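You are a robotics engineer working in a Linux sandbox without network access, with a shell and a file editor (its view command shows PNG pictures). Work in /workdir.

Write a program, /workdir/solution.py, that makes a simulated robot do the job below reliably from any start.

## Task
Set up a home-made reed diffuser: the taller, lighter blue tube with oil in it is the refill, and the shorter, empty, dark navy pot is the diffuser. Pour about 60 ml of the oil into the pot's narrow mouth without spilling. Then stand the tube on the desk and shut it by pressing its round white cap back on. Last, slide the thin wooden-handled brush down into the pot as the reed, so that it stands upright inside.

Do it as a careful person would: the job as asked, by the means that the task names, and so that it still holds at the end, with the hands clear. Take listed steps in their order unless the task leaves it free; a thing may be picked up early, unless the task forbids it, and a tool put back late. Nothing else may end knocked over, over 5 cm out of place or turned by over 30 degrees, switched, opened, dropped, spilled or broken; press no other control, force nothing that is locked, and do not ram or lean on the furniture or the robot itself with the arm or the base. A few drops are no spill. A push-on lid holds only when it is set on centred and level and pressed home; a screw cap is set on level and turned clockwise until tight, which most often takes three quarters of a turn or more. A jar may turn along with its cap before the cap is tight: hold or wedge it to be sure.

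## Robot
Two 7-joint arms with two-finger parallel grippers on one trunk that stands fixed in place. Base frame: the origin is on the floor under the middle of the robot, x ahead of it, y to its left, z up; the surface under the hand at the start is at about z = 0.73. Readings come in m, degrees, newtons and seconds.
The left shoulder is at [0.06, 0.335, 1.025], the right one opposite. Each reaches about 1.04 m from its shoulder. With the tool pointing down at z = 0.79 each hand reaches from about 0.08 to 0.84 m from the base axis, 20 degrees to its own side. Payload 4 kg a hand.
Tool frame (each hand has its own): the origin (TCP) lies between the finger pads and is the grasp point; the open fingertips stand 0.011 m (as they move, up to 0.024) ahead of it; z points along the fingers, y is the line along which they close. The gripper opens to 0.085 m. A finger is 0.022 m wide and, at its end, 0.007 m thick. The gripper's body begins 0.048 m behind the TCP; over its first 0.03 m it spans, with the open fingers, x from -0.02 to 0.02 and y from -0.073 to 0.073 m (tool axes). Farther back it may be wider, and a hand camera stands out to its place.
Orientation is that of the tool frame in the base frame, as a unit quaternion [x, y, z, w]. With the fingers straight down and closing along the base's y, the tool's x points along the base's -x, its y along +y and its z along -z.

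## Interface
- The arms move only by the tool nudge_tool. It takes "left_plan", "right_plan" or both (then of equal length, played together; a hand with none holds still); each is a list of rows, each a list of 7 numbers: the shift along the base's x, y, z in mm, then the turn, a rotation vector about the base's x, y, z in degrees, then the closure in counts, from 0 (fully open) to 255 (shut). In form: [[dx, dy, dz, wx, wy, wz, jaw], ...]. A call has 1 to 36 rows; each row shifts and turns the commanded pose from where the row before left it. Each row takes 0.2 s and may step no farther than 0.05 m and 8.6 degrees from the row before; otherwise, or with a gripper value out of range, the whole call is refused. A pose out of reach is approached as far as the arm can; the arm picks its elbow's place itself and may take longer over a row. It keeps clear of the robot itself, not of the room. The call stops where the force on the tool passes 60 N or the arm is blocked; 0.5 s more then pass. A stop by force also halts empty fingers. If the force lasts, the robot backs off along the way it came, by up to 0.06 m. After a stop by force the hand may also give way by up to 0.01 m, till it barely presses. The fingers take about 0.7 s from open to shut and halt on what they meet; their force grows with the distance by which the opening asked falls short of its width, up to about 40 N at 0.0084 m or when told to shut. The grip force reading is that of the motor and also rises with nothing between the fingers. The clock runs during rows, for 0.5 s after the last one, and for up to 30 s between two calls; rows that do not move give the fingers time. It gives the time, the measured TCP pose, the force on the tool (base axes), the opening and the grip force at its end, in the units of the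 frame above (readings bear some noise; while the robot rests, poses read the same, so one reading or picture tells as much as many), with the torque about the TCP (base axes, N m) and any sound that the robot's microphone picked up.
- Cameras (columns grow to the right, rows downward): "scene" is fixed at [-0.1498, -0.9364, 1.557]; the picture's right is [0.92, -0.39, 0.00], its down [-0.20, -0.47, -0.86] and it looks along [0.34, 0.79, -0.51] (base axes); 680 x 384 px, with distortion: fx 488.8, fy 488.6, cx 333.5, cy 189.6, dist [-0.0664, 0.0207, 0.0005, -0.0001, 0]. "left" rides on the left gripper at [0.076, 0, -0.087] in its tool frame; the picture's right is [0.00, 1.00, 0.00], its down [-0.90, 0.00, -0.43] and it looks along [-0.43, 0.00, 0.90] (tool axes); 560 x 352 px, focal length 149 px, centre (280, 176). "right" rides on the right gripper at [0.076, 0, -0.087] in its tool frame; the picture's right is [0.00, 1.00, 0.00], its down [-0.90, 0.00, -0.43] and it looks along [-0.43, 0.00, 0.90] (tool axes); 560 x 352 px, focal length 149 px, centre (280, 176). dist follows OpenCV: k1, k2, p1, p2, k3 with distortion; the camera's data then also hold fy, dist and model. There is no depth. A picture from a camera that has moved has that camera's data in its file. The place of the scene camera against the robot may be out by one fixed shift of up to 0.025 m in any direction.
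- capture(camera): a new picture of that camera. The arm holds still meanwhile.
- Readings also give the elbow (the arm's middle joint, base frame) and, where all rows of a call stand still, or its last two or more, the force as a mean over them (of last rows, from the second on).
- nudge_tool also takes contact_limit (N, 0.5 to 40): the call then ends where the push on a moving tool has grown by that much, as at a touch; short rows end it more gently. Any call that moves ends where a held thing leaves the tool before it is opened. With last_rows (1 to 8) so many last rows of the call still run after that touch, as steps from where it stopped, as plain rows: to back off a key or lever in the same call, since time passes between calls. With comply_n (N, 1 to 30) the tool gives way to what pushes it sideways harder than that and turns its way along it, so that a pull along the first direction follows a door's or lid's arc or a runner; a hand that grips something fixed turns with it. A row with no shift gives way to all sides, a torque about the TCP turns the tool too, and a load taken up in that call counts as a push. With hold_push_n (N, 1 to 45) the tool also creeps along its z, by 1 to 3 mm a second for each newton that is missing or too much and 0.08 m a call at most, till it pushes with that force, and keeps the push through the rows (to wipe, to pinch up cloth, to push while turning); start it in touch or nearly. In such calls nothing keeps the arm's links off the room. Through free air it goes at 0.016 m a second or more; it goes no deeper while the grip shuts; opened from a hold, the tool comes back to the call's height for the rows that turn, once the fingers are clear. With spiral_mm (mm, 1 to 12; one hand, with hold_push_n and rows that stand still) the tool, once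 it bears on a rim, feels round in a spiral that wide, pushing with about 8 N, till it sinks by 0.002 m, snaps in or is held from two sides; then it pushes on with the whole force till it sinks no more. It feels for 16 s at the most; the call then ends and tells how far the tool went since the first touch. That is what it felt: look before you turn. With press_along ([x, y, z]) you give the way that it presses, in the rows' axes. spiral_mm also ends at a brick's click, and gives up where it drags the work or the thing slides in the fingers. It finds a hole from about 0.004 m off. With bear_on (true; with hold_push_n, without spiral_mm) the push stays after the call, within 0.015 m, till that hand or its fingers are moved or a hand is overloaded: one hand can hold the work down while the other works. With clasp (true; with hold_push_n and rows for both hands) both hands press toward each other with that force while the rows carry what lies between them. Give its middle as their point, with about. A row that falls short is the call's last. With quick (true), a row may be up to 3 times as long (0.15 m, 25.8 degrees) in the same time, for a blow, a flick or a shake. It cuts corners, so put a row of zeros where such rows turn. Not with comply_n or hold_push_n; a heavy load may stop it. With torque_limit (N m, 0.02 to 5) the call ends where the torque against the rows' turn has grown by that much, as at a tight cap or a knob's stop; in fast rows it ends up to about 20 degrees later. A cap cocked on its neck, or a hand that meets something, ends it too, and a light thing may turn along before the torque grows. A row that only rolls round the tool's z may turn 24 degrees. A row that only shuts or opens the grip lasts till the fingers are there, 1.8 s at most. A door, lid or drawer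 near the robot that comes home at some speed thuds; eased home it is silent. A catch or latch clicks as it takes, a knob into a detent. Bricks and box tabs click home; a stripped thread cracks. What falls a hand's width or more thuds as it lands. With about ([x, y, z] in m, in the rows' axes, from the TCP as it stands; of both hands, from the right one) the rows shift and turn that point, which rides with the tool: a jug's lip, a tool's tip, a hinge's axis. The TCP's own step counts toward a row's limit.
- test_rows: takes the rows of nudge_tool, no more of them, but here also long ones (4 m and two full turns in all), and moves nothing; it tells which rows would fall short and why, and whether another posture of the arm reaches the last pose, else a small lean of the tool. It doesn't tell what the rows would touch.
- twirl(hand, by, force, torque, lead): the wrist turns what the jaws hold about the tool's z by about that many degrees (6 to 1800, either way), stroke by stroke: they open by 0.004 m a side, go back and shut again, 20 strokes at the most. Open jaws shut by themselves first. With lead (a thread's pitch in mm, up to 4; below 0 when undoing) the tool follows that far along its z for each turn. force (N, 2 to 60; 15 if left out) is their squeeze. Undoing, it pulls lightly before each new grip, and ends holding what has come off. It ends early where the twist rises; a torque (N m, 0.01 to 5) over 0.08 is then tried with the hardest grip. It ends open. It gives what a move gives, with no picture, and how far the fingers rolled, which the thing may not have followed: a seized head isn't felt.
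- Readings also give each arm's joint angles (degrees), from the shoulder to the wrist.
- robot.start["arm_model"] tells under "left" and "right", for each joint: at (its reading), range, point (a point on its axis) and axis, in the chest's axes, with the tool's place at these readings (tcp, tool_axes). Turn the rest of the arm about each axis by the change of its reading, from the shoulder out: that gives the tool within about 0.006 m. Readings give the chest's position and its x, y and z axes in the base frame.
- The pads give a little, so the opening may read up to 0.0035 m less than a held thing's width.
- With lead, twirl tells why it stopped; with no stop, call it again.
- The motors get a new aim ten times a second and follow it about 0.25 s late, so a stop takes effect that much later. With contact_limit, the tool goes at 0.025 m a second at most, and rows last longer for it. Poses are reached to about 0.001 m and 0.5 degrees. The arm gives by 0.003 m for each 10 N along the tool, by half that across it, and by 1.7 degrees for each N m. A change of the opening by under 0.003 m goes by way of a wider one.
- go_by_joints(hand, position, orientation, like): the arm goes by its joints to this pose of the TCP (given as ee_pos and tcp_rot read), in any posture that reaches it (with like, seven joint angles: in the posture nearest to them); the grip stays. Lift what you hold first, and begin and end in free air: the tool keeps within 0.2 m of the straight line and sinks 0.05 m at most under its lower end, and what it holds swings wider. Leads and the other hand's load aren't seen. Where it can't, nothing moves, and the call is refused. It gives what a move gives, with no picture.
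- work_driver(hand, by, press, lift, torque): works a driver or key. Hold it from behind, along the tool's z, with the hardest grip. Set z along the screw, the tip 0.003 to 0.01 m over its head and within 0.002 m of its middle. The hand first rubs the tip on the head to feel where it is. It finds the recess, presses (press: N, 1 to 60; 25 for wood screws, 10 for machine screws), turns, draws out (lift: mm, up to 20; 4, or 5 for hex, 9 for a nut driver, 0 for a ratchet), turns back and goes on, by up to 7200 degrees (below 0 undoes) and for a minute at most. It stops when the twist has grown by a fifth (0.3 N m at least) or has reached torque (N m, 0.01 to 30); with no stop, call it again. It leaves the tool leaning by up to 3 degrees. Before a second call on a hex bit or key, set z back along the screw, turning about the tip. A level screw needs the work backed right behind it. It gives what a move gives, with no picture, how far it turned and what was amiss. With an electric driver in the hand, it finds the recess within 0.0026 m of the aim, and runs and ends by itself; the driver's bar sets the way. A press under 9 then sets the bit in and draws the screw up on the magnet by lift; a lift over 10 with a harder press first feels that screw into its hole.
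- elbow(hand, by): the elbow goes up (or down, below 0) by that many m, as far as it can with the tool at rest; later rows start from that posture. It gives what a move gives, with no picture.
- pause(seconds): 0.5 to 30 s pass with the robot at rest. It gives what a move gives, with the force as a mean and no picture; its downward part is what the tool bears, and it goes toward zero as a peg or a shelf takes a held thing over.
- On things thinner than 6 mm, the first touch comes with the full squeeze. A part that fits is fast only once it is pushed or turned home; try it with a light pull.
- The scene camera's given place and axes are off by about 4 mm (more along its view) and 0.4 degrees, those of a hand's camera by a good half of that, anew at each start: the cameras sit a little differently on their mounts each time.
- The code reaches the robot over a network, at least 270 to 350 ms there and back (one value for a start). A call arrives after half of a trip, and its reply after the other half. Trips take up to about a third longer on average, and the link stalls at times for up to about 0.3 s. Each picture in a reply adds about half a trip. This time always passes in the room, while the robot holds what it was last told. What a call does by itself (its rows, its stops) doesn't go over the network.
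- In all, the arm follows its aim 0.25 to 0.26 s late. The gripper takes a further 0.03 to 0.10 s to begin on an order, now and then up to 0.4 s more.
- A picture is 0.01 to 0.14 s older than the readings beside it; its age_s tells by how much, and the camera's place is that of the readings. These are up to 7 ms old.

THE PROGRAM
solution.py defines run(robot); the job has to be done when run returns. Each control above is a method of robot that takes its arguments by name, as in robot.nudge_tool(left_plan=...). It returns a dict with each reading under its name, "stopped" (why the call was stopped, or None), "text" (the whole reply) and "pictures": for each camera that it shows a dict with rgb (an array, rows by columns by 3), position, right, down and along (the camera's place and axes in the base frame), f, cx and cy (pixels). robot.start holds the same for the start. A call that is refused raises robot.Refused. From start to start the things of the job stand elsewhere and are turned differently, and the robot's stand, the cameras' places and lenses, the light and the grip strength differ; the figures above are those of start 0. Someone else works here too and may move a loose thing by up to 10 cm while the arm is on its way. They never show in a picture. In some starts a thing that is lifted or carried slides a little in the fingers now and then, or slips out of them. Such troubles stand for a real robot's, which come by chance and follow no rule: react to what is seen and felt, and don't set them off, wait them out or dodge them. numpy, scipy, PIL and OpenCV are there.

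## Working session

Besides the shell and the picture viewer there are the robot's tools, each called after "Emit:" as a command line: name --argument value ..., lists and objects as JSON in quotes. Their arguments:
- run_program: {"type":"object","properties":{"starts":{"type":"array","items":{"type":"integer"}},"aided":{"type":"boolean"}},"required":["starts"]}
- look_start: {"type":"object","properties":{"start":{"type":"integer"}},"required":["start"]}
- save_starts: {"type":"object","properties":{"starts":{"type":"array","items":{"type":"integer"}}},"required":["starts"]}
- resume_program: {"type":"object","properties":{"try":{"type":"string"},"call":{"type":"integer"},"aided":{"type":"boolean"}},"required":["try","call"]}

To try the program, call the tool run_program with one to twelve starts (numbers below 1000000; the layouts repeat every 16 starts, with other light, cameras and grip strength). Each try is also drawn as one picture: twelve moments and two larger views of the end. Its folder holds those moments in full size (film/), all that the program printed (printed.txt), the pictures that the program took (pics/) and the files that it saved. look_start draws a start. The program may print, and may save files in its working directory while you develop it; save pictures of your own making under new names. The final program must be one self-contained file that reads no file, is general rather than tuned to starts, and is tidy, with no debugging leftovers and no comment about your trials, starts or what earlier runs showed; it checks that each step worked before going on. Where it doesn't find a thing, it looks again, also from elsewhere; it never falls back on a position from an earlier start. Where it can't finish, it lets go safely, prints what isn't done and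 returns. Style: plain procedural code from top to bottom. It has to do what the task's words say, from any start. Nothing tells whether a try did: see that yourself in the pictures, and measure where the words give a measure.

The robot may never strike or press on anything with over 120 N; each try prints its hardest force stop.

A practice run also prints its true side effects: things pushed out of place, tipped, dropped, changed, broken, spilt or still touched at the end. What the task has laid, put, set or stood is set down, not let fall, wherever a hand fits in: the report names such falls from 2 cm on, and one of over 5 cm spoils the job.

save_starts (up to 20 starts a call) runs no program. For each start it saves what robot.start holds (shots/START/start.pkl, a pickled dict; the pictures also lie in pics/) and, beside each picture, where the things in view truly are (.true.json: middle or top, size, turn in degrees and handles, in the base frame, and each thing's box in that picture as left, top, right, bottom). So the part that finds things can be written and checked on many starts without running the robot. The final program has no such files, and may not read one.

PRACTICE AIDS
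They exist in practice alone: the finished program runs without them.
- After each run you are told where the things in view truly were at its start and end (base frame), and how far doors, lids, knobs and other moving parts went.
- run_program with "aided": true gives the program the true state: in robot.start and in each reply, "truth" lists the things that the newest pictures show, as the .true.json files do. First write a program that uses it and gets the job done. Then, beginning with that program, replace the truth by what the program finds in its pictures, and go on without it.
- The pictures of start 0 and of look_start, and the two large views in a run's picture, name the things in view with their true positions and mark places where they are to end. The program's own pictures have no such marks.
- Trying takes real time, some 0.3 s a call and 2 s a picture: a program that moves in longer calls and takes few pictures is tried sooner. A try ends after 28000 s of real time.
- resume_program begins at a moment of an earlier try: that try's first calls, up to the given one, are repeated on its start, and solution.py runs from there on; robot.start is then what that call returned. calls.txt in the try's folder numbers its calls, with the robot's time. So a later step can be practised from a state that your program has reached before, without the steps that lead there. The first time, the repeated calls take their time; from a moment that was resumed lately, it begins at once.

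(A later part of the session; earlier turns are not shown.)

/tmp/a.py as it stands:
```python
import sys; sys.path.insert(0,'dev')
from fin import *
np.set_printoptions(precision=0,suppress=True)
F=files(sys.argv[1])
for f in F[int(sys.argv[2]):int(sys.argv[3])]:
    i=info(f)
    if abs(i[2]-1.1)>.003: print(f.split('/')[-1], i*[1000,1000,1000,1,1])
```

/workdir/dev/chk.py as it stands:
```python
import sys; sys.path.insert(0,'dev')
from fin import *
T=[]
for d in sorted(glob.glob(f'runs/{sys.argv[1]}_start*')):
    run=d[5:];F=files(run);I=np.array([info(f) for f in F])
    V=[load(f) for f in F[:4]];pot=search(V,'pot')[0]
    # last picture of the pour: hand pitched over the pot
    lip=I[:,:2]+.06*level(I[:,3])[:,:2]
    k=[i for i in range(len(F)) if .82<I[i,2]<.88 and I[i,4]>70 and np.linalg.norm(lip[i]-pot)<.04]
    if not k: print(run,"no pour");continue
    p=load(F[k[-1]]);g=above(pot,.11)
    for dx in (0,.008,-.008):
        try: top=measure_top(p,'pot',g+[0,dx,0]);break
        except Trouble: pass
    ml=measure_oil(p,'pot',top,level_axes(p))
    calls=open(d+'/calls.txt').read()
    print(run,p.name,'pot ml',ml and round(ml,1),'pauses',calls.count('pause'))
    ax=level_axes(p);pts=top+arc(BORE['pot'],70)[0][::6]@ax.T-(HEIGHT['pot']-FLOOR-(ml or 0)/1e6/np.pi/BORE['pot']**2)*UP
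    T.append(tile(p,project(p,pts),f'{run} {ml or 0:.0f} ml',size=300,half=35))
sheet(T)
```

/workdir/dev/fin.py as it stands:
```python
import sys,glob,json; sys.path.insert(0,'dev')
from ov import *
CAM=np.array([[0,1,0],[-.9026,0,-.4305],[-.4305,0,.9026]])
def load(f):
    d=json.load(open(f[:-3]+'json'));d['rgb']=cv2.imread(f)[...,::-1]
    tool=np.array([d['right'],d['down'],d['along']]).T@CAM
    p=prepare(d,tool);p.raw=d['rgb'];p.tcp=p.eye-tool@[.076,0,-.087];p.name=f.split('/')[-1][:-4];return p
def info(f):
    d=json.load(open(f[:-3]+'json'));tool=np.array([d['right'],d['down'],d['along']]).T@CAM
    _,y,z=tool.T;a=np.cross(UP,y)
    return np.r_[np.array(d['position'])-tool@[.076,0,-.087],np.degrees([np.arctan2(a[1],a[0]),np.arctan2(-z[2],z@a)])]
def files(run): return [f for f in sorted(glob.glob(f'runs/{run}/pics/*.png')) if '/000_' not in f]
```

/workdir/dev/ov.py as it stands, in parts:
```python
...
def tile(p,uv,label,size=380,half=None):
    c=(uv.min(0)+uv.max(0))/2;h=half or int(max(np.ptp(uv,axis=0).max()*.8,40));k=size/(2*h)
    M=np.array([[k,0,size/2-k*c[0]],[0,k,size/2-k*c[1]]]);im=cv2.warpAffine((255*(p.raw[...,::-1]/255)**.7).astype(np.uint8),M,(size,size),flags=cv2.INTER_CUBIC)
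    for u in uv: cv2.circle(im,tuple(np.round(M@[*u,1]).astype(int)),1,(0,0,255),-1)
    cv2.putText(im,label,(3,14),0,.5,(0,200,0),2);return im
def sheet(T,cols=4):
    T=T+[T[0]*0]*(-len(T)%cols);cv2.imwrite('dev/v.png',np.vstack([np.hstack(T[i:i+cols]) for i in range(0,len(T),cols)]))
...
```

View /workdir/runs/064_start152/film.png

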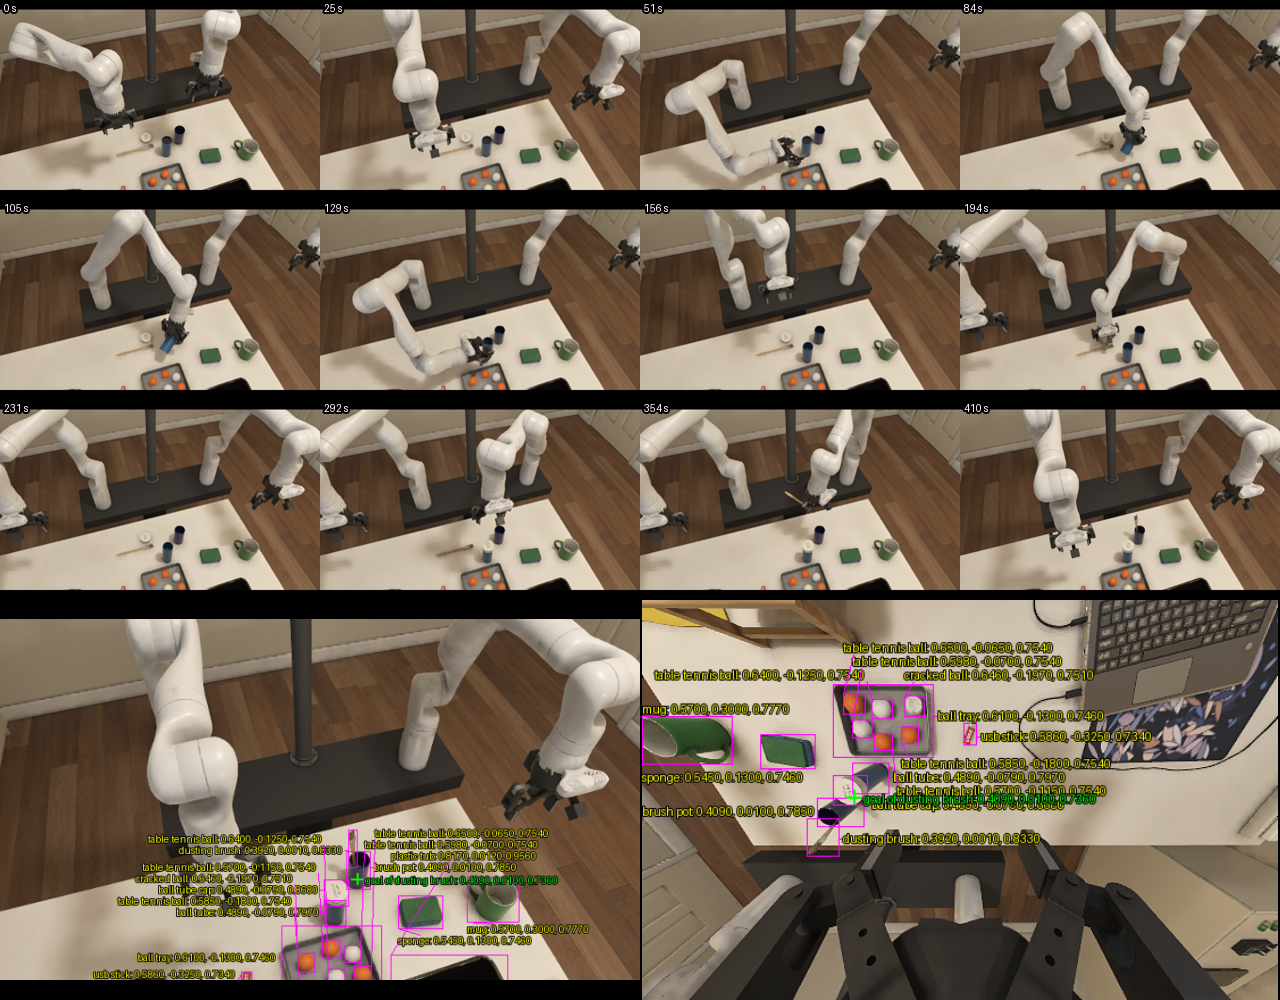

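Emit:
run_program --starts '[160,161,162,163,164,165,166,167,168,169,170,171]'

```text
start 160: the program ran to its end; ended at 401 s after 151 calls; force stops 0; side effects: none; picture: runs/065_start160/film.png
truly, at the start (base frame, m): ball tube middle [0.44, -0.068, 0.797], turned 120.0 degrees; brush pot middle [0.303, 0.355, 0.785], turned -98.0 degrees; dusting brush middle [0.4, -0.222, 0.734], turned -180.0 degrees; brush pot top [0.303, 0.355, 0.736], turned -98.0 degrees; ball tube cap middle [0.35, -0.15, 0.741], turned 180.0 degrees; table tennis ball middle [0.57, -0.115, 0.754], turned -15.0 degrees; table tennis ball middle [0.585, -0.18, 0.754], turned 179.0 degrees; table tennis ball middle [0.598, -0.07, 0.754], turned -112.0 degrees; ball tray middle [0.61, -0.13, 0.746], turned 180.0 degrees; table tennis ball middle [0.64, -0.125, 0.754], turned 82.0 degrees; cracked ball middle [0.646, -0.197, 0.751], turned -83.0 degrees; table tennis ball middle [0.65, -0.065, 0.754], turned 151.0 degrees; usb stick middle [0.586, -0.325, 0.734], turned -110.0 degrees; plastic tub middle [0.817, 0.012, 0.956], turned 180.0 degrees; sponge middle [0.545, 0.13, 0.746]
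truly, at the end (base frame, m): ball tube middle [0.474, -0.009, 0.797], turned 115.0 degrees; brush pot middle [0.303, 0.355, 0.785], turned -98.0 degrees; dusting brush middle [0.312, 0.338, 0.833], turned -150.0 degrees; brush pot top [0.303, 0.355, 0.736], turned -98.0 degrees; mug middle [0.57, 0.3, 0.777], turned -140.0 degrees; table tennis ball middle [0.585, -0.18, 0.754], turned 179.0 degrees; usb stick middle [0.586, -0.325, 0.734], turned -110.0 degrees; ball tube cap middle [0.474, -0.009, 0.868], turned 180.0 degrees; cracked ball middle [0.646, -0.197, 0.751], turned -83.0 degrees; sponge middle [0.545, 0.13, 0.746]; table tennis ball middle [0.57, -0.115, 0.754], turned -15.0 degrees; table tennis ball middle [0.64, -0.125, 0.754], turned 82.0 degrees; ball tray middle [0.61, -0.13, 0.746], turned 180.0 degrees; table tennis ball middle [0.598, -0.07, 0.754], turned -112.0 degrees; plastic tub middle [0.817, 0.012, 0.956], turned 180.0 degrees; table tennis ball middle [0.65, -0.065, 0.754], turned 151.0 degrees
truly, parts that move: top pedestal drawer slides from 0 (shut) to 455 (open) mm: 0 at the start, 0 to 0 on the way, 0 at the end

start 161: the program ran to its end; ended at 383 s after 151 calls; force stops 0; side effects: none; picture: runs/065_start161/film.png
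truly, at the start (base frame, m): ball tube middle [0.483, -0.156, 0.797], turned -108.0 degrees; brush pot middle [0.312, 0.259, 0.785], turned 65.0 degrees; dusting brush middle [0.4, -0.272, 0.734], turned -180.0 degrees; brush pot top [0.312, 0.259, 0.736], turned 65.0 degrees; mug middle [0.57, 0.25, 0.777], turned -140.0 degrees; sponge middle [0.545, 0.08, 0.746]; ball tube cap middle [0.35, -0.2, 0.741], turned 180.0 degrees; table tennis ball middle [0.585, -0.23, 0.754], turned 179.0 degrees; table tennis ball middle [0.57, -0.165, 0.754], turned -15.0 degrees
truly, at the end (base frame, m): ball tube middle [0.493, -0.095, 0.797], turned -109.0 degrees; brush pot middle [0.312, 0.259, 0.785], turned 65.0 degrees; dusting brush middle [0.323, 0.243, 0.834], turned -137.0 degrees; brush pot top [0.312, 0.259, 0.736], turned 65.0 degrees; ball tube cap middle [0.493, -0.095, 0.868], turned -180.0 degrees; mug middle [0.57, 0.25, 0.777], turned -140.0 degrees; table tennis ball middle [0.585, -0.23, 0.754], turned 179.0 degrees; cracked ball middle [0.646, -0.247, 0.751], turned -83.0 degrees; table tennis ball middle [0.57, -0.165, 0.754], turned -15.0 degrees; usb stick middle [0.586, -0.375, 0.734], turned -110.0 degrees; table tennis ball middle [0.64, -0.175, 0.754], turned 82.0 degrees; ball tray middle [0.61, -0.18, 0.746], turned 180.0 degrees; table tennis ball middle [0.598, -0.12, 0.754], turned -112.0 degrees; table tennis ball middle [0.65, -0.115, 0.754], turned 151.0 degrees; plastic tub middle [0.817, -0.038, 0.956], turned 180.0 degrees; sponge middle [0.545, 0.08, 0.746]

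start 162: the program ran to its end; ended at 353 s after 141 calls; force stops 0; side effects: none; picture: runs/065_start162/film.png
truly, at the start (base frame, m): ball tube middle [0.437, -0.057, 0.797], turned -86.0 degrees; brush pot middle [0.485, 0.196, 0.785], turned -75.0 degrees; dusting brush middle [0.45, -0.222, 0.734], turned -180.0 degrees; brush pot top [0.485, 0.196, 0.736], turned -75.0 degrees; ball tube cap middle [0.4, -0.15, 0.741], turned 180.0 degrees
truly, at the end (base frame, m): ball tube middle [0.411, 0.012, 0.797], turned -86.0 degrees; brush pot middle [0.485, 0.196, 0.785], turned -75.0 degrees; dusting brush middle [0.491, 0.177, 0.834], turned -164.0 degrees; brush pot top [0.485, 0.196, 0.736], turned -75.0 degrees; mug middle [0.62, 0.3, 0.777], turned -140.0 degrees; usb stick middle [0.636, -0.325, 0.734], turned -110.0 degrees; table tennis ball middle [0.635, -0.18, 0.754], turned 179.0 degrees; ball tube cap middle [0.411, 0.012, 0.868], turned -180.0 degrees; cracked ball middle [0.696, -0.197, 0.751], turned -83.0 degrees; sponge middle [0.595, 0.13, 0.746]; table tennis ball middle [0.62, -0.115, 0.754], turned -15.0 degrees; table tennis ball middle [0.69, -0.125, 0.754], turned 82.0 degrees; ball tray middle [0.66, -0.13, 0.746], turned 180.0 degrees; table tennis ball middle [0.648, -0.07, 0.754], turned -112.0 degrees; table tennis ball middle [0.7, -0.065, 0.754], turned 151.0 degrees

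start 163: the program ran to its end; ended at 374 s after 143 calls; force stops 0; side effects: none; picture: runs/065_start163/film.png
truly, at the start (base frame, m): ball tube middle [0.485, -0.064, 0.797], turned -47.0 degrees; brush pot middle [0.393, 0.196, 0.785], turned 116.0 degrees; dusting brush middle [0.4, -0.222, 0.734], turned -180.0 degrees; brush pot top [0.393, 0.196, 0.736], turned 116.0 degrees; ball tube cap middle [0.35, -0.15, 0.741], turned 180.0 degrees; table tennis ball middle [0.57, -0.115, 0.754], turned -15.0 degrees; table tennis ball middle [0.585, -0.18, 0.754], turned 179.0 degrees; table tennis ball middle [0.598, -0.07, 0.754], turned -112.0 degrees; sponge middle [0.545, 0.13, 0.746]; table tennis ball middle [0.64, -0.125, 0.754], turned 82.0 degrees; ball tray middle [0.61, -0.13, 0.746], turned 180.0 degrees; mug middle [0.57, 0.3, 0.777], turned -140.0 degrees; cracked ball middle [0.646, -0.197, 0.751], turned -83.0 degrees; table tennis ball middle [0.65, -0.065, 0.754], turned 151.0 degrees; usb stick middle [0.586, -0.325, 0.734], turned -110.0 degrees
truly, at the end (base frame, m): ball tube middle [0.476, -0.004, 0.797], turned -48.0 degrees; brush pot middle [0.393, 0.196, 0.785], turned 116.0 degrees; dusting brush middle [0.393, 0.176, 0.834], turned 151.0 degrees; brush pot top [0.393, 0.196, 0.736], turned 116.0 degrees; mug middle [0.57, 0.3, 0.777], turned -140.0 degrees; table tennis ball middle [0.585, -0.18, 0.754], turned 179.0 degrees; usb stick middle [0.586, -0.325, 0.734], turned -110.0 degrees; cracked ball middle [0.646, -0.197, 0.751], turned -83.0 degrees; ball tube cap middle [0.476, -0.004, 0.868], turned 180.0 degrees; sponge middle [0.545, 0.13, 0.746]; table tennis ball middle [0.57, -0.115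, 0.754], turned -15.0 degrees; table tennis ball middle [0.64, -0.125, 0.754], turned 82.0 degrees; ball tray middle [0.61, -0.13, 0.746], turned 180.0 degrees; table tennis ball middle [0.598, -0.07, 0.754], turned -112.0 degrees; plastic tub middle [0.817, 0.012, 0.956], turned 180.0 degrees; table tennis ball middle [0.65, -0.065, 0.754], turned 151.0 degrees

start 164: the program ran to its end; ended at 1570 s after 627 calls; force stops 0; side effects: none; picture: runs/065_start164/film.png
truly, at the start (base frame, m): ball tube middle [0.454, -0.153, 0.797], turned 92.0 degrees; brush pot middle [0.322, 0.301, 0.785], turned 2.0 degrees; dusting brush middle [0.4, -0.272, 0.734], turned -180.0 degrees; brush pot top [0.322, 0.301, 0.736], turned 2.0 degrees; sponge middle [0.545, 0.08, 0.746]; mug middle [0.57, 0.25, 0.777], turned -140.0 degrees; ball tube cap middle [0.35, -0.2, 0.741], turned 180.0 degrees; plastic tub middle [0.817, -0.038, 0.956], turned 180.0 degrees; table tennis ball middle [0.57, -0.165, 0.754], turned -15.0 degrees; table tennis ball middle [0.585, -0.23, 0.754], turned 179.0 degrees; table tennis ball middle [0.598, -0.12, 0.754], turned -112.0 degrees
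truly, at the end (base frame, m): ball tube middle [0.47, -0.062, 0.797], turned 97.0 degrees; brush pot middle [0.322, 0.301, 0.785], turned 2.0 degrees; dusting brush middle [0.491, 0.125, 0.737], turned 94.0 degrees; brush pot top [0.322, 0.301, 0.736], turned 2.0 degrees; mug middle [0.57, 0.25, 0.777], turned -140.0 degrees; ball tube cap middle [0.47, -0.062, 0.868], turned -179.0 degrees; table tennis ball middle [0.585, -0.23, 0.754], turned 179.0 degrees; cracked ball middle [0.646, -0.247, 0.751], turned -83.0 degrees; table tennis ball middle [0.57, -0.165, 0.754], turned -15.0 degrees; usb stick middle [0.586, -0.375, 0.734], turned -110.0 degrees; table tennis ball middle [0.64, -0.175, 0.754], turned 82.0 degrees; ball tray middle [0.61, -0.18, 0.746], turned 180.0 degrees; table tennis ball middle [0.598, -0.12, 0.754], turned -112.0 degrees; table tennis ball middle [0.65, -0.115, 0.754], turned 151.0 degrees; plastic tub middle [0.817, -0.038, 0.956], turned 180.0 degrees; sponge middle [0.545, 0.072, 0.746]
ot stand in the pot.
While bringing the brush to the pot: the brush has slipped in the fingers.
While standing the brush in the pot: the brush does not stand in the pot.
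While bringing the brush to the pot: the brush has slipped in the fingers.
While standing the brush in the pot: the brush does not stand in the pot.
While bringing the brush to the pot: the brush did not meet the pot's floor.
While standing the brush in the pot: the brush does not stand in the pot.
While bringing the brush to the pot: the brush has slipped in the fingers.
While getting clear: a move was stopped in row 19 (left hand): the held thing left the tool; the commanded pose is now the measured one.
While standing the brush in the pot: the brush does not stand in the pot.
While bringing the brush to the pot: a move was stopped in row 7 (left hand): the force on the tool changed by as much as was asked; the commanded pose now lies on the row's line, as far along as the tool got.
While standing the brush in the pot: the brush does not stand in the pot.
While bringing the brush to the pot: a move was stopped in row 7 (left hand): the force on the tool changed by as much as was asked; the commanded pose now lies on the row's line, as far along as the tool got.
While standing the brush in the pot: the brush does not stand in the pot.
While bringing the brush to the pot: a move was stopped in row 7 (left hand): the force on the tool changed by as much as was asked; the commanded pose now lies on the row's line, as far along as the tool got.
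While standing the brush in the pot: the brush does not stand in the pot.
While bringing the brush to the pot: a move was stopped in row 7 (left hand): the force on the tool changed by as much as was asked; the commanded pose now lies on the row's line, as far along as the tool got.
While standing the brush in the pot: the brush does not stand in the pot.
While bringing the brush to the pot: a move was stopped in row 7 (left hand): the force on the tool changed by as much as was asked; the commanded pose now lies on the row's line, as far along as the tool got.
While standing the brush in the pot: the brush does not stand in the pot.
While bringing the brush to the pot: a move was stopped in row 7 (left hand): the force on the tool changed by as much as was asked; the commanded pose now lies on the row's line, as far along as the tool got.
While standing the brush in the pot: the brush does not stand in the pot.
Not done: standing the brush in the pot

start 165: the program ran to its end; ended at 355 s after 139 calls; force stops 0; side effects: none; picture: runs/065_start165/film.png
truly, at the start (base frame, m): ball tube middle [0.417, -0.045, 0.797], turned -155.0 degrees; brush pot middle [0.52, 0.017, 0.785], turned 85.0 degrees; dusting brush middle [0.4, -0.222, 0.734], turned -180.0 degrees; brush pot top [0.52, 0.017, 0.736], turned 85.0 degrees; sponge middle [0.545, 0.13, 0.746]; mug middle [0.57, 0.3, 0.777], turned -140.0 degrees; ball tube cap middle [0.35, -0.15, 0.741], turned 180.0 degrees; plastic tub middle [0.817, 0.012, 0.956], turned 180.0 degrees; table tennis ball middle [0.585, -0.18, 0.754], turned 179.0 degrees; table tennis ball middle [0.598, -0.07, 0.754], turned -112.0 degrees
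truly, at the end (base frame, m): ball tube middle [0.382, 0.015, 0.797], turned -157.0 degrees; brush pot middle [0.52, 0.017, 0.785], turned 85.0 degrees; dusting brush middle [0.519, -0.003, 0.833], turned -178.0 degrees; brush pot top [0.52, 0.017, 0.736], turned 85.0 degrees; mug middle [0.57, 0.3, 0.777], turned -140.0 degrees; table tennis ball middle [0.585, -0.18, 0.754], turned 179.0 degrees; usb stick middle [0.586, -0.325, 0.734], turned -110.0 degrees; cracked ball middle [0.646, -0.197, 0.751], turned -83.0 degrees; sponge middle [0.545, 0.13, 0.746]; table tennis ball middle [0.57, -0.115, 0.754], turned -15.0 degrees; ball tube cap middle [0.382, 0.016, 0.869], turned 180.0 degrees; table tennis ball middle [0.64, -0.125, 0.754], turned 82.0 degrees; ball tray middle [0.61, -0.13, 0.746], turned 180.0 degrees; table tennis ball middle [0.598, -0.07, 0.754], turned -112.0 degrees; plastic tub middle [0.817, 0.012, 0.956], turned 180.0 degrees; table tennis ball middle [0.65, -0.065, 0.754], turned 151.0 degrees

start 166: the program ran to its end; ended at 369 s after 137 calls; force stops 0; side effects: none; picture: runs/065_start166/film.png
truly, at the start (base frame, m): ball tube middle [0.376, -0.015, 0.797], turned 63.0 degrees; brush pot middle [0.279, 0.028, 0.785], turned 151.0 degrees; dusting brush middle [0.4, -0.222, 0.734], turned -180.0 degrees; brush pot top [0.279, 0.028, 0.736], turned 151.0 degrees; sponge middle [0.545, 0.13, 0.746]; mug middle [0.57, 0.3, 0.777], turned -140.0 degrees; plastic tub middle [0.817, 0.012, 0.956], turned -180.0 degrees; table tennis ball middle [0.598, -0.07, 0.754], turned -112.0 degrees; ball tube cap middle [0.35, -0.15, 0.741], turned 180.0 degrees; table tennis ball middle [0.57, -0.115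, 0.754], turned -15.0 degrees; table tennis ball middle [0.65, -0.065, 0.754], turned 151.0 degrees
truly, at the end (base frame, m): ball tube middle [0.42, 0.024, 0.797], turned 63.0 degrees; brush pot middle [0.279, 0.028, 0.785], turned 151.0 degrees; dusting brush middle [0.288, 0.011, 0.834], turned -149.0 degrees; brush pot top [0.279, 0.028, 0.736], turned 151.0 degrees; mug middle [0.57, 0.3, 0.777], turned -140.0 degrees; table tennis ball middle [0.585, -0.18, 0.754], turned 179.0 degrees; usb stick middle [0.586, -0.325, 0.734], turned -110.0 degrees; ball tube cap middle [0.421, 0.024, 0.869], turned -180.0 degrees; cracked ball middle [0.646, -0.197, 0.751], turned -83.0 degrees; sponge middle [0.545, 0.13, 0.746]; table tennis ball middle [0.57, -0.115, 0.754], turned -15.0 degrees; table tennis ball middle [0.64, -0.125, 0.754], turned 82.0 degrees; ball tray middle [0.61, -0.13, 0.746], turned -180.0 degrees; table tennis ball middle [0.598, -0.07, 0.754], turned -112.0 degrees; table tennis ball middle [0.65, -0.065, 0.754], turned 151.0 degrees

start 167: the program ran to its end; ended at 413 s after 167 calls; force stops 0; side effects: none; picture: runs/065_start167/film.png
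truly, at the start (base frame, m): ball tube middle [0.447, -0.066, 0.797], turned -112.0 degrees; brush pot middle [0.481, 0.093, 0.785], turned -67.0 degrees; dusting brush middle [0.45, -0.222, 0.734], turned -180.0 degrees; brush pot top [0.481, 0.093, 0.736], turned -67.0 degrees; ball tube cap middle [0.4, -0.15, 0.741], turned 180.0 degrees; sponge middle [0.595, 0.13, 0.746]; table tennis ball middle [0.635, -0.18, 0.754], turned 179.0 degrees; table tennis ball middle [0.62, -0.115, 0.754], turned -15.0 degrees; mug middle [0.62, 0.3, 0.777], turned -140.0 degrees
truly, at the end (base frame, m): ball tube middle [0.379, -0.007, 0.797], turned -112.0 degrees; brush pot middle [0.481, 0.093, 0.785], turned -67.0 degrees; dusting brush middle [0.489, 0.075, 0.834], turned -151.0 degrees; brush pot top [0.481, 0.093, 0.736], turned -67.0 degrees; mug middle [0.62, 0.3, 0.777], turned -140.0 degrees; table tennis ball middle [0.635, -0.18, 0.754], turned 179.0 degrees; usb stick middle [0.636, -0.325, 0.734], turned -110.0 degrees; cracked ball middle [0.696, -0.197, 0.751], turned -83.0 degrees; sponge middle [0.595, 0.13, 0.746]; table tennis ball middle [0.62, -0.115, 0.754], turned -15.0 degrees; ball tube cap middle [0.379, -0.007, 0.868], turned 180.0 degrees; table tennis ball middle [0.69, -0.125, 0.754], turned 82.0 degrees; ball tray middle [0.66, -0.13, 0.746], turned -180.0 degrees; table tennis ball middle [0.648, -0.07, 0.754], turned -112.0 degrees; table tennis ball middle [0.7, -0.065, 0.754], turned 151.0 degrees

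start 168: the program ran to its end; ended at 709 s after 276 calls; force stops 0; side effects: none; picture: runs/065_start168/film.png
truly, at the start (base frame, m): ball tube middle [0.457, -0.074, 0.797], turned 124.0 degrees; brush pot middle [0.409, 0.01, 0.785], turned 139.0 degrees; dusting brush middle [0.4, -0.222, 0.734], turned -180.0 degrees; brush pot top [0.409, 0.01, 0.736], turned 139.0 degrees; usb stick middle [0.586, -0.325, 0.734], turned -110.0 degrees; table tennis ball middle [0.585, -0.18, 0.754], turned 179.0 degrees; ball tube cap middle [0.35, -0.15, 0.741], turned 180.0 degrees; table tennis ball middle [0.57, -0.115, 0.754], turned -15.0 degrees; cracked ball middle [0.646, -0.197, 0.751], turned -83.0 degrees; ball tray middle [0.61, -0.13, 0.746], turned 180.0 degrees; table tennis ball middle [0.64, -0.125, 0.754], turned 82.0 degrees; table tennis ball middle [0.598, -0.07, 0.754], turned -112.0 degrees; sponge middle [0.545, 0.13, 0.746]
truly, at the end (base frame, m): ball tube middle [0.499, -0.055, 0.797], turned 128.0 degrees; brush pot middle [0.409, 0.01, 0.785], turned 139.0 degrees; dusting brush middle [0.413, 0.029, 0.834], turned -15.0 degrees; brush pot top [0.409, 0.01, 0.736], turned 139.0 degrees; mug middle [0.57, 0.3, 0.777], turned -140.0 degrees; ball tube cap middle [0.499, -0.055, 0.868], turned 180.0 degrees; table tennis ball middle [0.585, -0.18, 0.754], turned 179.0 degrees; usb stick middle [0.586, -0.325, 0.734], turned -110.0 degrees; cracked ball middle [0.646, -0.197, 0.751], turned -83.0 degrees; sponge middle [0.545, 0.13, 0.746]; table tennis ball middle [0.57, -0.115, 0.754], turned -15.0 degrees; table tennis ball middle [0.64, -0.125, 0.754], turned 82.0 degrees; ball tray middle [0.61,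 -0.13, 0.746], turned 180.0 degrees; table tennis ball middle [0.598, -0.07, 0.754], turned -112.0 degrees; table tennis ball middle [0.65, -0.065, 0.754], turned 151.0 degrees
While pouring the oil and standing the tube on the desk: the tube has slipped in the fingers.
While getting clear: a move was stopped in row 4 (right hand): the held thing left the tool; the commanded pose is now the measured one.
While bringing the brush to the pot: neither hand has a clear way.
While standing the brush in the pot: the brush does not stand in the pot.
While bringing the brush to the pot: the brush is not where it was.
While standing the brush in the pot: the brush does not stand in the pot.

start 169: the program ran to its end; ended at 349 s after 139 calls; force stops 0; side effects: none; picture: runs/065_start169/film.png
truly, at the start (base frame, m): ball tube middle [0.456, -0.059, 0.797], turned -24.0 degrees; brush pot middle [0.567, -0.033, 0.785], turned -17.0 degrees; dusting brush middle [0.45, -0.272, 0.734], turned -180.0 degrees; brush pot top [0.567, -0.033, 0.736], turned -17.0 degrees; ball tube cap middle [0.4, -0.2, 0.741], turned 180.0 degrees; table tennis ball middle [0.635, -0.23, 0.754], turned 179.0 degrees; sponge middle [0.595, 0.08, 0.746]; usb stick middle [0.636, -0.375, 0.734], turned -110.0 degrees; table tennis ball middle [0.62, -0.165, 0.754], turned -15.0 degrees
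truly, at the end (base frame, m): ball tube middle [0.434, -0.002, 0.797], turned -23.0 degrees; brush pot middle [0.567, -0.033, 0.785], turned -17.0 degrees; dusting brush middle [0.566, -0.053, 0.834], turned 179.0 degrees; brush pot top [0.567, -0.033, 0.736], turned -17.0 degrees; mug middle [0.62, 0.25, 0.777], turned -140.0 degrees; table tennis ball middle [0.635, -0.23, 0.754], turned 179.0 degrees; table tennis ball middle [0.62, -0.165, 0.754], turned -15.0 degrees; usb stick middle [0.636, -0.375, 0.734], turned -110.0 degrees; cracked ball middle [0.696, -0.247, 0.751], turned -83.0 degrees; ball tube cap middle [0.434, -0.002, 0.868], turned -180.0 degrees; table tennis ball middle [0.69, -0.175, 0.754], turned 82.0 degrees; ball tray middle [0.66, -0.18, 0.746], turned 180.0 degrees; table tennis ball middle [0.648, -0.12, 0.754], turned -112.0 degrees; sponge middle [0.595, 0.08, 0.746]; table tennis ball middle [0.7, -0.115, 0.754], turned 151.0 degrees; plastic tub middle [0.867, -0.038, 0.956], turned 180.0 degrees

start 170: the program ran to its end; ended at 370 s after 139 calls; force stops 0; side effects: none; picture: runs/065_start170/film.png
truly, at the start (base frame, m): ball tube middle [0.398, -0.071, 0.797], turned 34.0 degrees; brush pot middle [0.34, 0.163, 0.785], turned 102.0 degrees; dusting brush middle [0.4, -0.222, 0.734], turned -180.0 degrees; brush pot top [0.34, 0.163, 0.736], turned 102.0 degrees; ball tube cap middle [0.35, -0.15, 0.741], turned 180.0 degrees
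truly, at the end (base frame, m): ball tube middle [0.402, 0.02, 0.797], turned 35.0 degrees; brush pot middle [0.34, 0.163, 0.785], turned 102.0 degrees; dusting brush middle [0.32, 0.164, 0.834], turned 88.0 degrees; brush pot top [0.34, 0.163, 0.736], turned 102.0 degrees; mug middle [0.57, 0.3, 0.777], turned -140.0 degrees; table tennis ball middle [0.585, -0.18, 0.754], turned 179.0 degrees; usb stick middle [0.586, -0.325, 0.734], turned -110.0 degrees; cracked ball middle [0.646, -0.197, 0.751], turned -83.0 degrees; ball tube cap middle [0.402, 0.02, 0.868], turned 180.0 degrees; sponge middle [0.545, 0.13, 0.746]; table tennis ball middle [0.57, -0.115, 0.754], turned -15.0 degrees; table tennis ball middle [0.64, -0.125, 0.754], turned 82.0 degrees; ball tray middle [0.61, -0.13, 0.746], turned 180.0 degrees; table tennis ball middle [0.598, -0.07, 0.754], turned -112.0 degrees; plastic tub middle [0.817, 0.012, 0.956], turned 180.0 degrees; table tennis ball middle [0.65, -0.065, 0.754], turned 151.0 degrees

start 171: the program ran to its end; ended at 599 s after 239 calls; force stops 0; side effects: none; picture: runs/065_start171/film.png
truly, at the start (base frame, m): ball tube middle [0.505, -0.055, 0.797], turned -123.0 degrees; brush pot middle [0.396, -0.064, 0.785], turned 132.0 degrees; dusting brush middle [0.45, -0.272, 0.734], turned -180.0 degrees; brush pot top [0.396, -0.064, 0.736], turned 132.0 degrees; ball tube cap middle [0.4, -0.2, 0.741], turned 180.0 degrees; sponge middle [0.595, 0.08, 0.746]; table tennis ball middle [0.635, -0.23, 0.754], turned 179.0 degrees; table tennis ball middle [0.62, -0.165, 0.754], turned -15.0 degrees; usb stick middle [0.636, -0.375, 0.734], turned -110.0 degrees; mug middle [0.62, 0.25, 0.777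], turned -140.0 degrees; cracked ball middle [0.696, -0.247, 0.751], turned -83.0 degrees; ball tray middle [0.66, -0.18, 0.746], turned 180.0 degrees; table tennis ball middle [0.648, -0.12, 0.754], turned -112.0 degrees; table tennis ball middle [0.69, -0.175, 0.754], turned 82.0 degrees; table tennis ball middle [0.7, -0.115, 0.754], turned 151.0 degrees
truly, at the end (base frame, m): ball tube middle [0.527, -0.054, 0.797], turned -123.0 degrees; brush pot middle [0.396, -0.064, 0.785], turned 132.0 degrees; dusting brush middle [0.399, -0.045, 0.833], turned 168.0 degrees; brush pot top [0.396, -0.064, 0.736], turned 132.0 degrees; ball tube cap middle [0.527, -0.054, 0.868], turned 180.0 degrees; mug middle [0.62, 0.25, 0.777], turned -140.0 degrees; table tennis ball middle [0.635, -0.23, 0.754], turned 179.0 degrees; table tennis ball middle [0.62, -0.165, 0.754], turned -15.0 degrees; cracked ball middle [0.696, -0.247, 0.751], turned -83.0 degrees; usb stick middle [0.636, -0.375, 0.734], turned -110.0 degrees; table tennis ball middle [0.69, -0.175, 0.754], turned 82.0 degrees; ball tray middle [0.66, -0.18, 0.746], turned 180.0 degrees; table tennis ball middle [0.648, -0.12, 0.754], turned -112.0 degrees; sponge middle [0.595, 0.08, 0.746]; table tennis ball middle [0.7, -0.115, 0.754], turned 151.0 degrees; plastic tub middle [0.867, -0.038, 0.956], turned 180.0 degrees
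While bringing the brush to the pot: a move was stopped in row 9 (right hand): the held thing left the tool; the commanded pose is now the measured one.
While standing the brush in the pot: the brush does not stand in the pot.
While bringing the brush to the pot: the brush is not where it was.
While standing the brush in the pot: the brush does not stand in the pot.
```

```bash
cd /workdir; python dev/chk.py 065; grep -v "does not stand" runs/065_start164/printed.txt | cut -c1-130 | head -9; python /tmp/a.py 065_start164 28 105 | paste - - | tr -s ' '
```

```text
065_start160 064_left pot ml 60.6 pauses 2
065_start161 064_left pot ml 58.9 pauses 2
065_start162 056_left pot ml 57.4 pauses 2
065_start163 059_left pot ml 60.7 pauses 2
065_start164 064_right pot ml 59.5 pauses 2
065_start165 053_left pot ml 58.4 pauses 2
065_start166 054_right pot ml 66.2 pauses 2
065_start167 080_right pot ml 57.2 pauses 4
065_start168 092_right pot ml 56.3 pauses 2
065_start169 053_left pot ml 62.9 pauses 2
065_start170 056_right pot ml 61.1 pauses 2
065_start171 055_right pot ml 58.8 pauses 2
While bringing the brush to the pot: the brush is not in the fingers.
While bringing the brush to the pot: the brush did not meet the pot's floor.
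While getting clear: the brush did not get down to the desk.
While bringing the brush to the pot: the brush has slipped in the fingers.
While bringing the brush to the pot: the brush has slipped in the fingers.
While bringing the brush to the pot: the brush did not meet the pot's floor.
While bringing the brush to the pot: the brush has slipped in the fingers.
While getting clear: a move was stopped in row 19 (left hand): the held thing left the tool; the commanded pose is now the measure
While bringing the brush to the pot: a move was stopped in row 7 (left hand): the force on the tool changed by as much as was aske
107_left.png [ 352. -205. 925. 180. 90.]	112_left.png [ 351. -202. 785. 180. 90.]
115_left.png [548. -65. 923. 180. 90.]	117_left.png [474. -64. 904. 180. 90.]
148_right.png [ 400. -207. 924. 89. 100.]	151_right.png [ 403. -201. 810. 89. 100.]
187_right.png [ 412. -205. 924. 89. 100.]	189_right.png [ 417. -204. 810. 88. 100.]
198_right.png [ 418. -217. 785. 88. 100.]	201_right.png [378. 248. 971. 135. 100.]
204_right.png [ 337. 294. 1066. 135. 10.]	206_right.png [ 336. 294. 1011. 135. 10.]
210_right.png [347. 283. 864. 135. 7.]	214_right.png [342. 287. 864. 135. 7.]
217_right.png [338. 292. 865. 135. 7.]	218_right.png [338. 292. 865. 135. 7.]
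224_right.png [ 418. -217. 910. 88. 100.]	228_right.png [ 419. -207. 907. 88. 100.]
258_right.png [ 416. -146. 926. -90. 105.]	260_right.png [ 415. -133. 808. -92. 105.]
268_right.png [ 415. -111. 756. -92. 105.]	274_right.png [ 356. -143. 756. -45. 105.]
294_left.png [ 347. -136. 925. 135. 105.]	296_left.png [ 349. -136. 808. 134. 105.]
304_left.png [ 362. -150. 786. 135. 105.]	308_left.png [308. 373. 979. -76. 105.]
310_left.png [ 318. 317. 1064. -75. 15.]	311_left.png [ 318. 317. 1064. -75. 15.]
319_left.png [ 361. -152. 756. 135. 105.]	348_left.png [ 345. -142. 925. 136. 105.]
350_left.png [ 350. -137. 808. 135. 105.]	359_left.png [ 360. -152. 786. 135. 105.]
362_left.png [307. 372. 978. -75. 105.]	364_left.png [ 319. 318. 1064. -75. 15.]
365_left.png [ 319. 318. 1065. -75. 15.]	373_left.png [ 361. -151. 756. 135. 105.]
```

```bash
cd /workdir && python /tmp/a.py 065_start164 62 125 | paste - - | tr -s ' '; cat /tmp/a.py; cat > dev/t68.py <<'E'
import sys; sys.path.insert(0,'dev')
from fin import *
T=[]
for n in sys.argv[2:]:
    p=load(glob.glob(f'runs/{sys.argv[1]}/pics/{n}_*.png')[0]);T.append(tile(p,np.array([[280.,200]]),n,size=300,half=100))
sheet(T)
E
python dev/t68.py 065_start164 151 189 198 201 204 206 210 217 224 228 310 364
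```

```text
258_right.png [ 416. -146. 926. -90. 105.]	260_right.png [ 415. -133. 808. -92. 105.]
268_right.png [ 415. -111. 756. -92. 105.]	274_right.png [ 356. -143. 756. -45. 105.]
294_left.png [ 347. -136. 925. 135. 105.]	296_left.png [ 349. -136. 808. 134. 105.]
304_left.png [ 362. -150. 786. 135. 105.]	308_left.png [308. 373. 979. -76. 105.]
310_left.png [ 318. 317. 1064. -75. 15.]	311_left.png [ 318. 317. 1064. -75. 15.]
319_left.png [ 361. -152. 756. 135. 105.]	348_left.png [ 345. -142. 925. 136. 105.]
350_left.png [ 350. -137. 808. 135. 105.]	359_left.png [ 360. -152. 786. 135. 105.]
362_left.png [307. 372. 978. -75. 105.]	364_left.png [ 319. 318. 1064. -75. 15.]
365_left.png [ 319. 318. 1065. -75. 15.]	373_left.png [ 361. -151. 756. 135. 105.]
402_right.png [ 350. -144. 926. 135. 100.]	404_right.png [ 355. -139. 808. 136. 100.]
413_right.png [ 363. -149. 786. 136. 100.]	416_right.png [380. 249. 972. 135. 100.]
418_right.png [ 336. 294. 1065. 135. 10.]	420_right.png [ 337. 293. 1019. 135. 10.]
424_right.png [352. 283. 913. 135. 8.]	427_right.png [348. 287. 913. 135. 8.]
431_right.png [343. 292. 909. 135. 8.]	432_right.png [343. 292. 909. 135. 8.]
438_right.png [ 364. -148. 756. 136. 100.]	
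import sys; sys.path.insert(0,'dev')
from fin import *
np.set_printoptions(precision=0,suppress=True)
F=files(sys.argv[1])
for f in F[int(sys.argv[2]):int(sys.argv[3])]:
    i=info(f)
    if abs(i[2]-1.1)>.003: print(f.split('/')[-1], i*[1000,1000,1000,1,1])
```

View /workdir/dev/v.png

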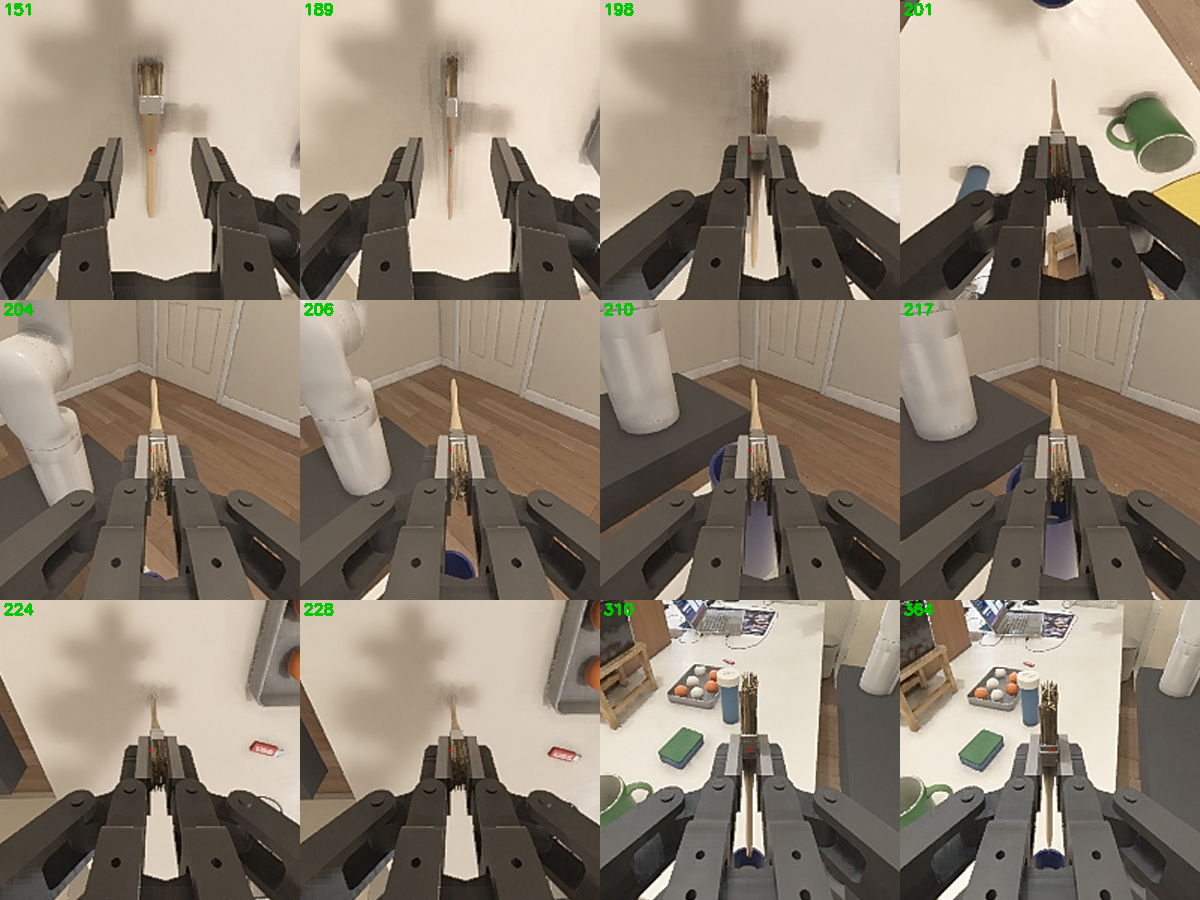

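```bash
cd /workdir && python /tmp/a.py 065_start164 125 170 | paste - - | tr -s ' '; grep -n "" runs/065_start164/calls.txt | sed -n '112,146p' | cut -d: -f2 | paste - - - - | tr -s ' '
```

```text
467_left.png [ 349. -138. 924. 136. 105.]	469_left.png [ 353. -135. 809. 136. 105.]
478_left.png [ 365. -148. 786. 135. 105.]	481_left.png [307. 372. 978. -75. 105.]
483_left.png [ 319. 317. 1065. -75. 15.]	485_left.png [ 319. 317. 1017. -75. 15.]
486_left.png [ 319. 317. 1017. -75. 15.]	516_left.png [564. 131. 925. 5. 100.]
518_left.png [561. 133. 810. 5. 100.]	547_left.png [565. 131. 925. 5. 100.]
549_left.png [561. 132. 809. 5. 100.]	578_left.png [565. 129. 925. 4. 100.]
580_left.png [562. 133. 808. 5. 100.]	
112 309.2 s go_by_joints	113 313.5 s go_by_joints	114 313.9 s test_rows	115 316.2 s nudge_tool
116 318.9 s nudge_tool	117 319.2 s capture	118 325.7 s nudge_tool	119 326.2 s capture
120 329.5 s nudge_tool	121 333.0 s nudge_tool	122 334.4 s nudge_tool	123 336.3 s nudge_tool
124 338.7 s nudge_tool	125 340.3 s nudge_tool	126 342.5 s nudge_tool	127 345.9 s nudge_tool
128 348.0 s nudge_tool	129 353.8 s go_by_joints	130 354.1 s capture	131 358.5 s go_by_joints
132 358.9 s capture	133 361.7 s go_by_joints	134 362.1 s capture	135 364.9 s go_by_joints
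136 365.2 s capture	137 369.7 s nudge_tool	138 371.2 s nudge_tool	139 373.6 s go_by_joints
140 374.0 s capture	141 376.6 s go_by_joints	142 377.0 s capture	143 379.9 s go_by_joints
144 380.2 s capture	145 383.0 s go_by_joints	146 383.3 s capture	
```

```bash
cd /workdir && python dev/t68.py 065_start164 420 424 485 516 518 549 580 413
```

```text
(no output)
```

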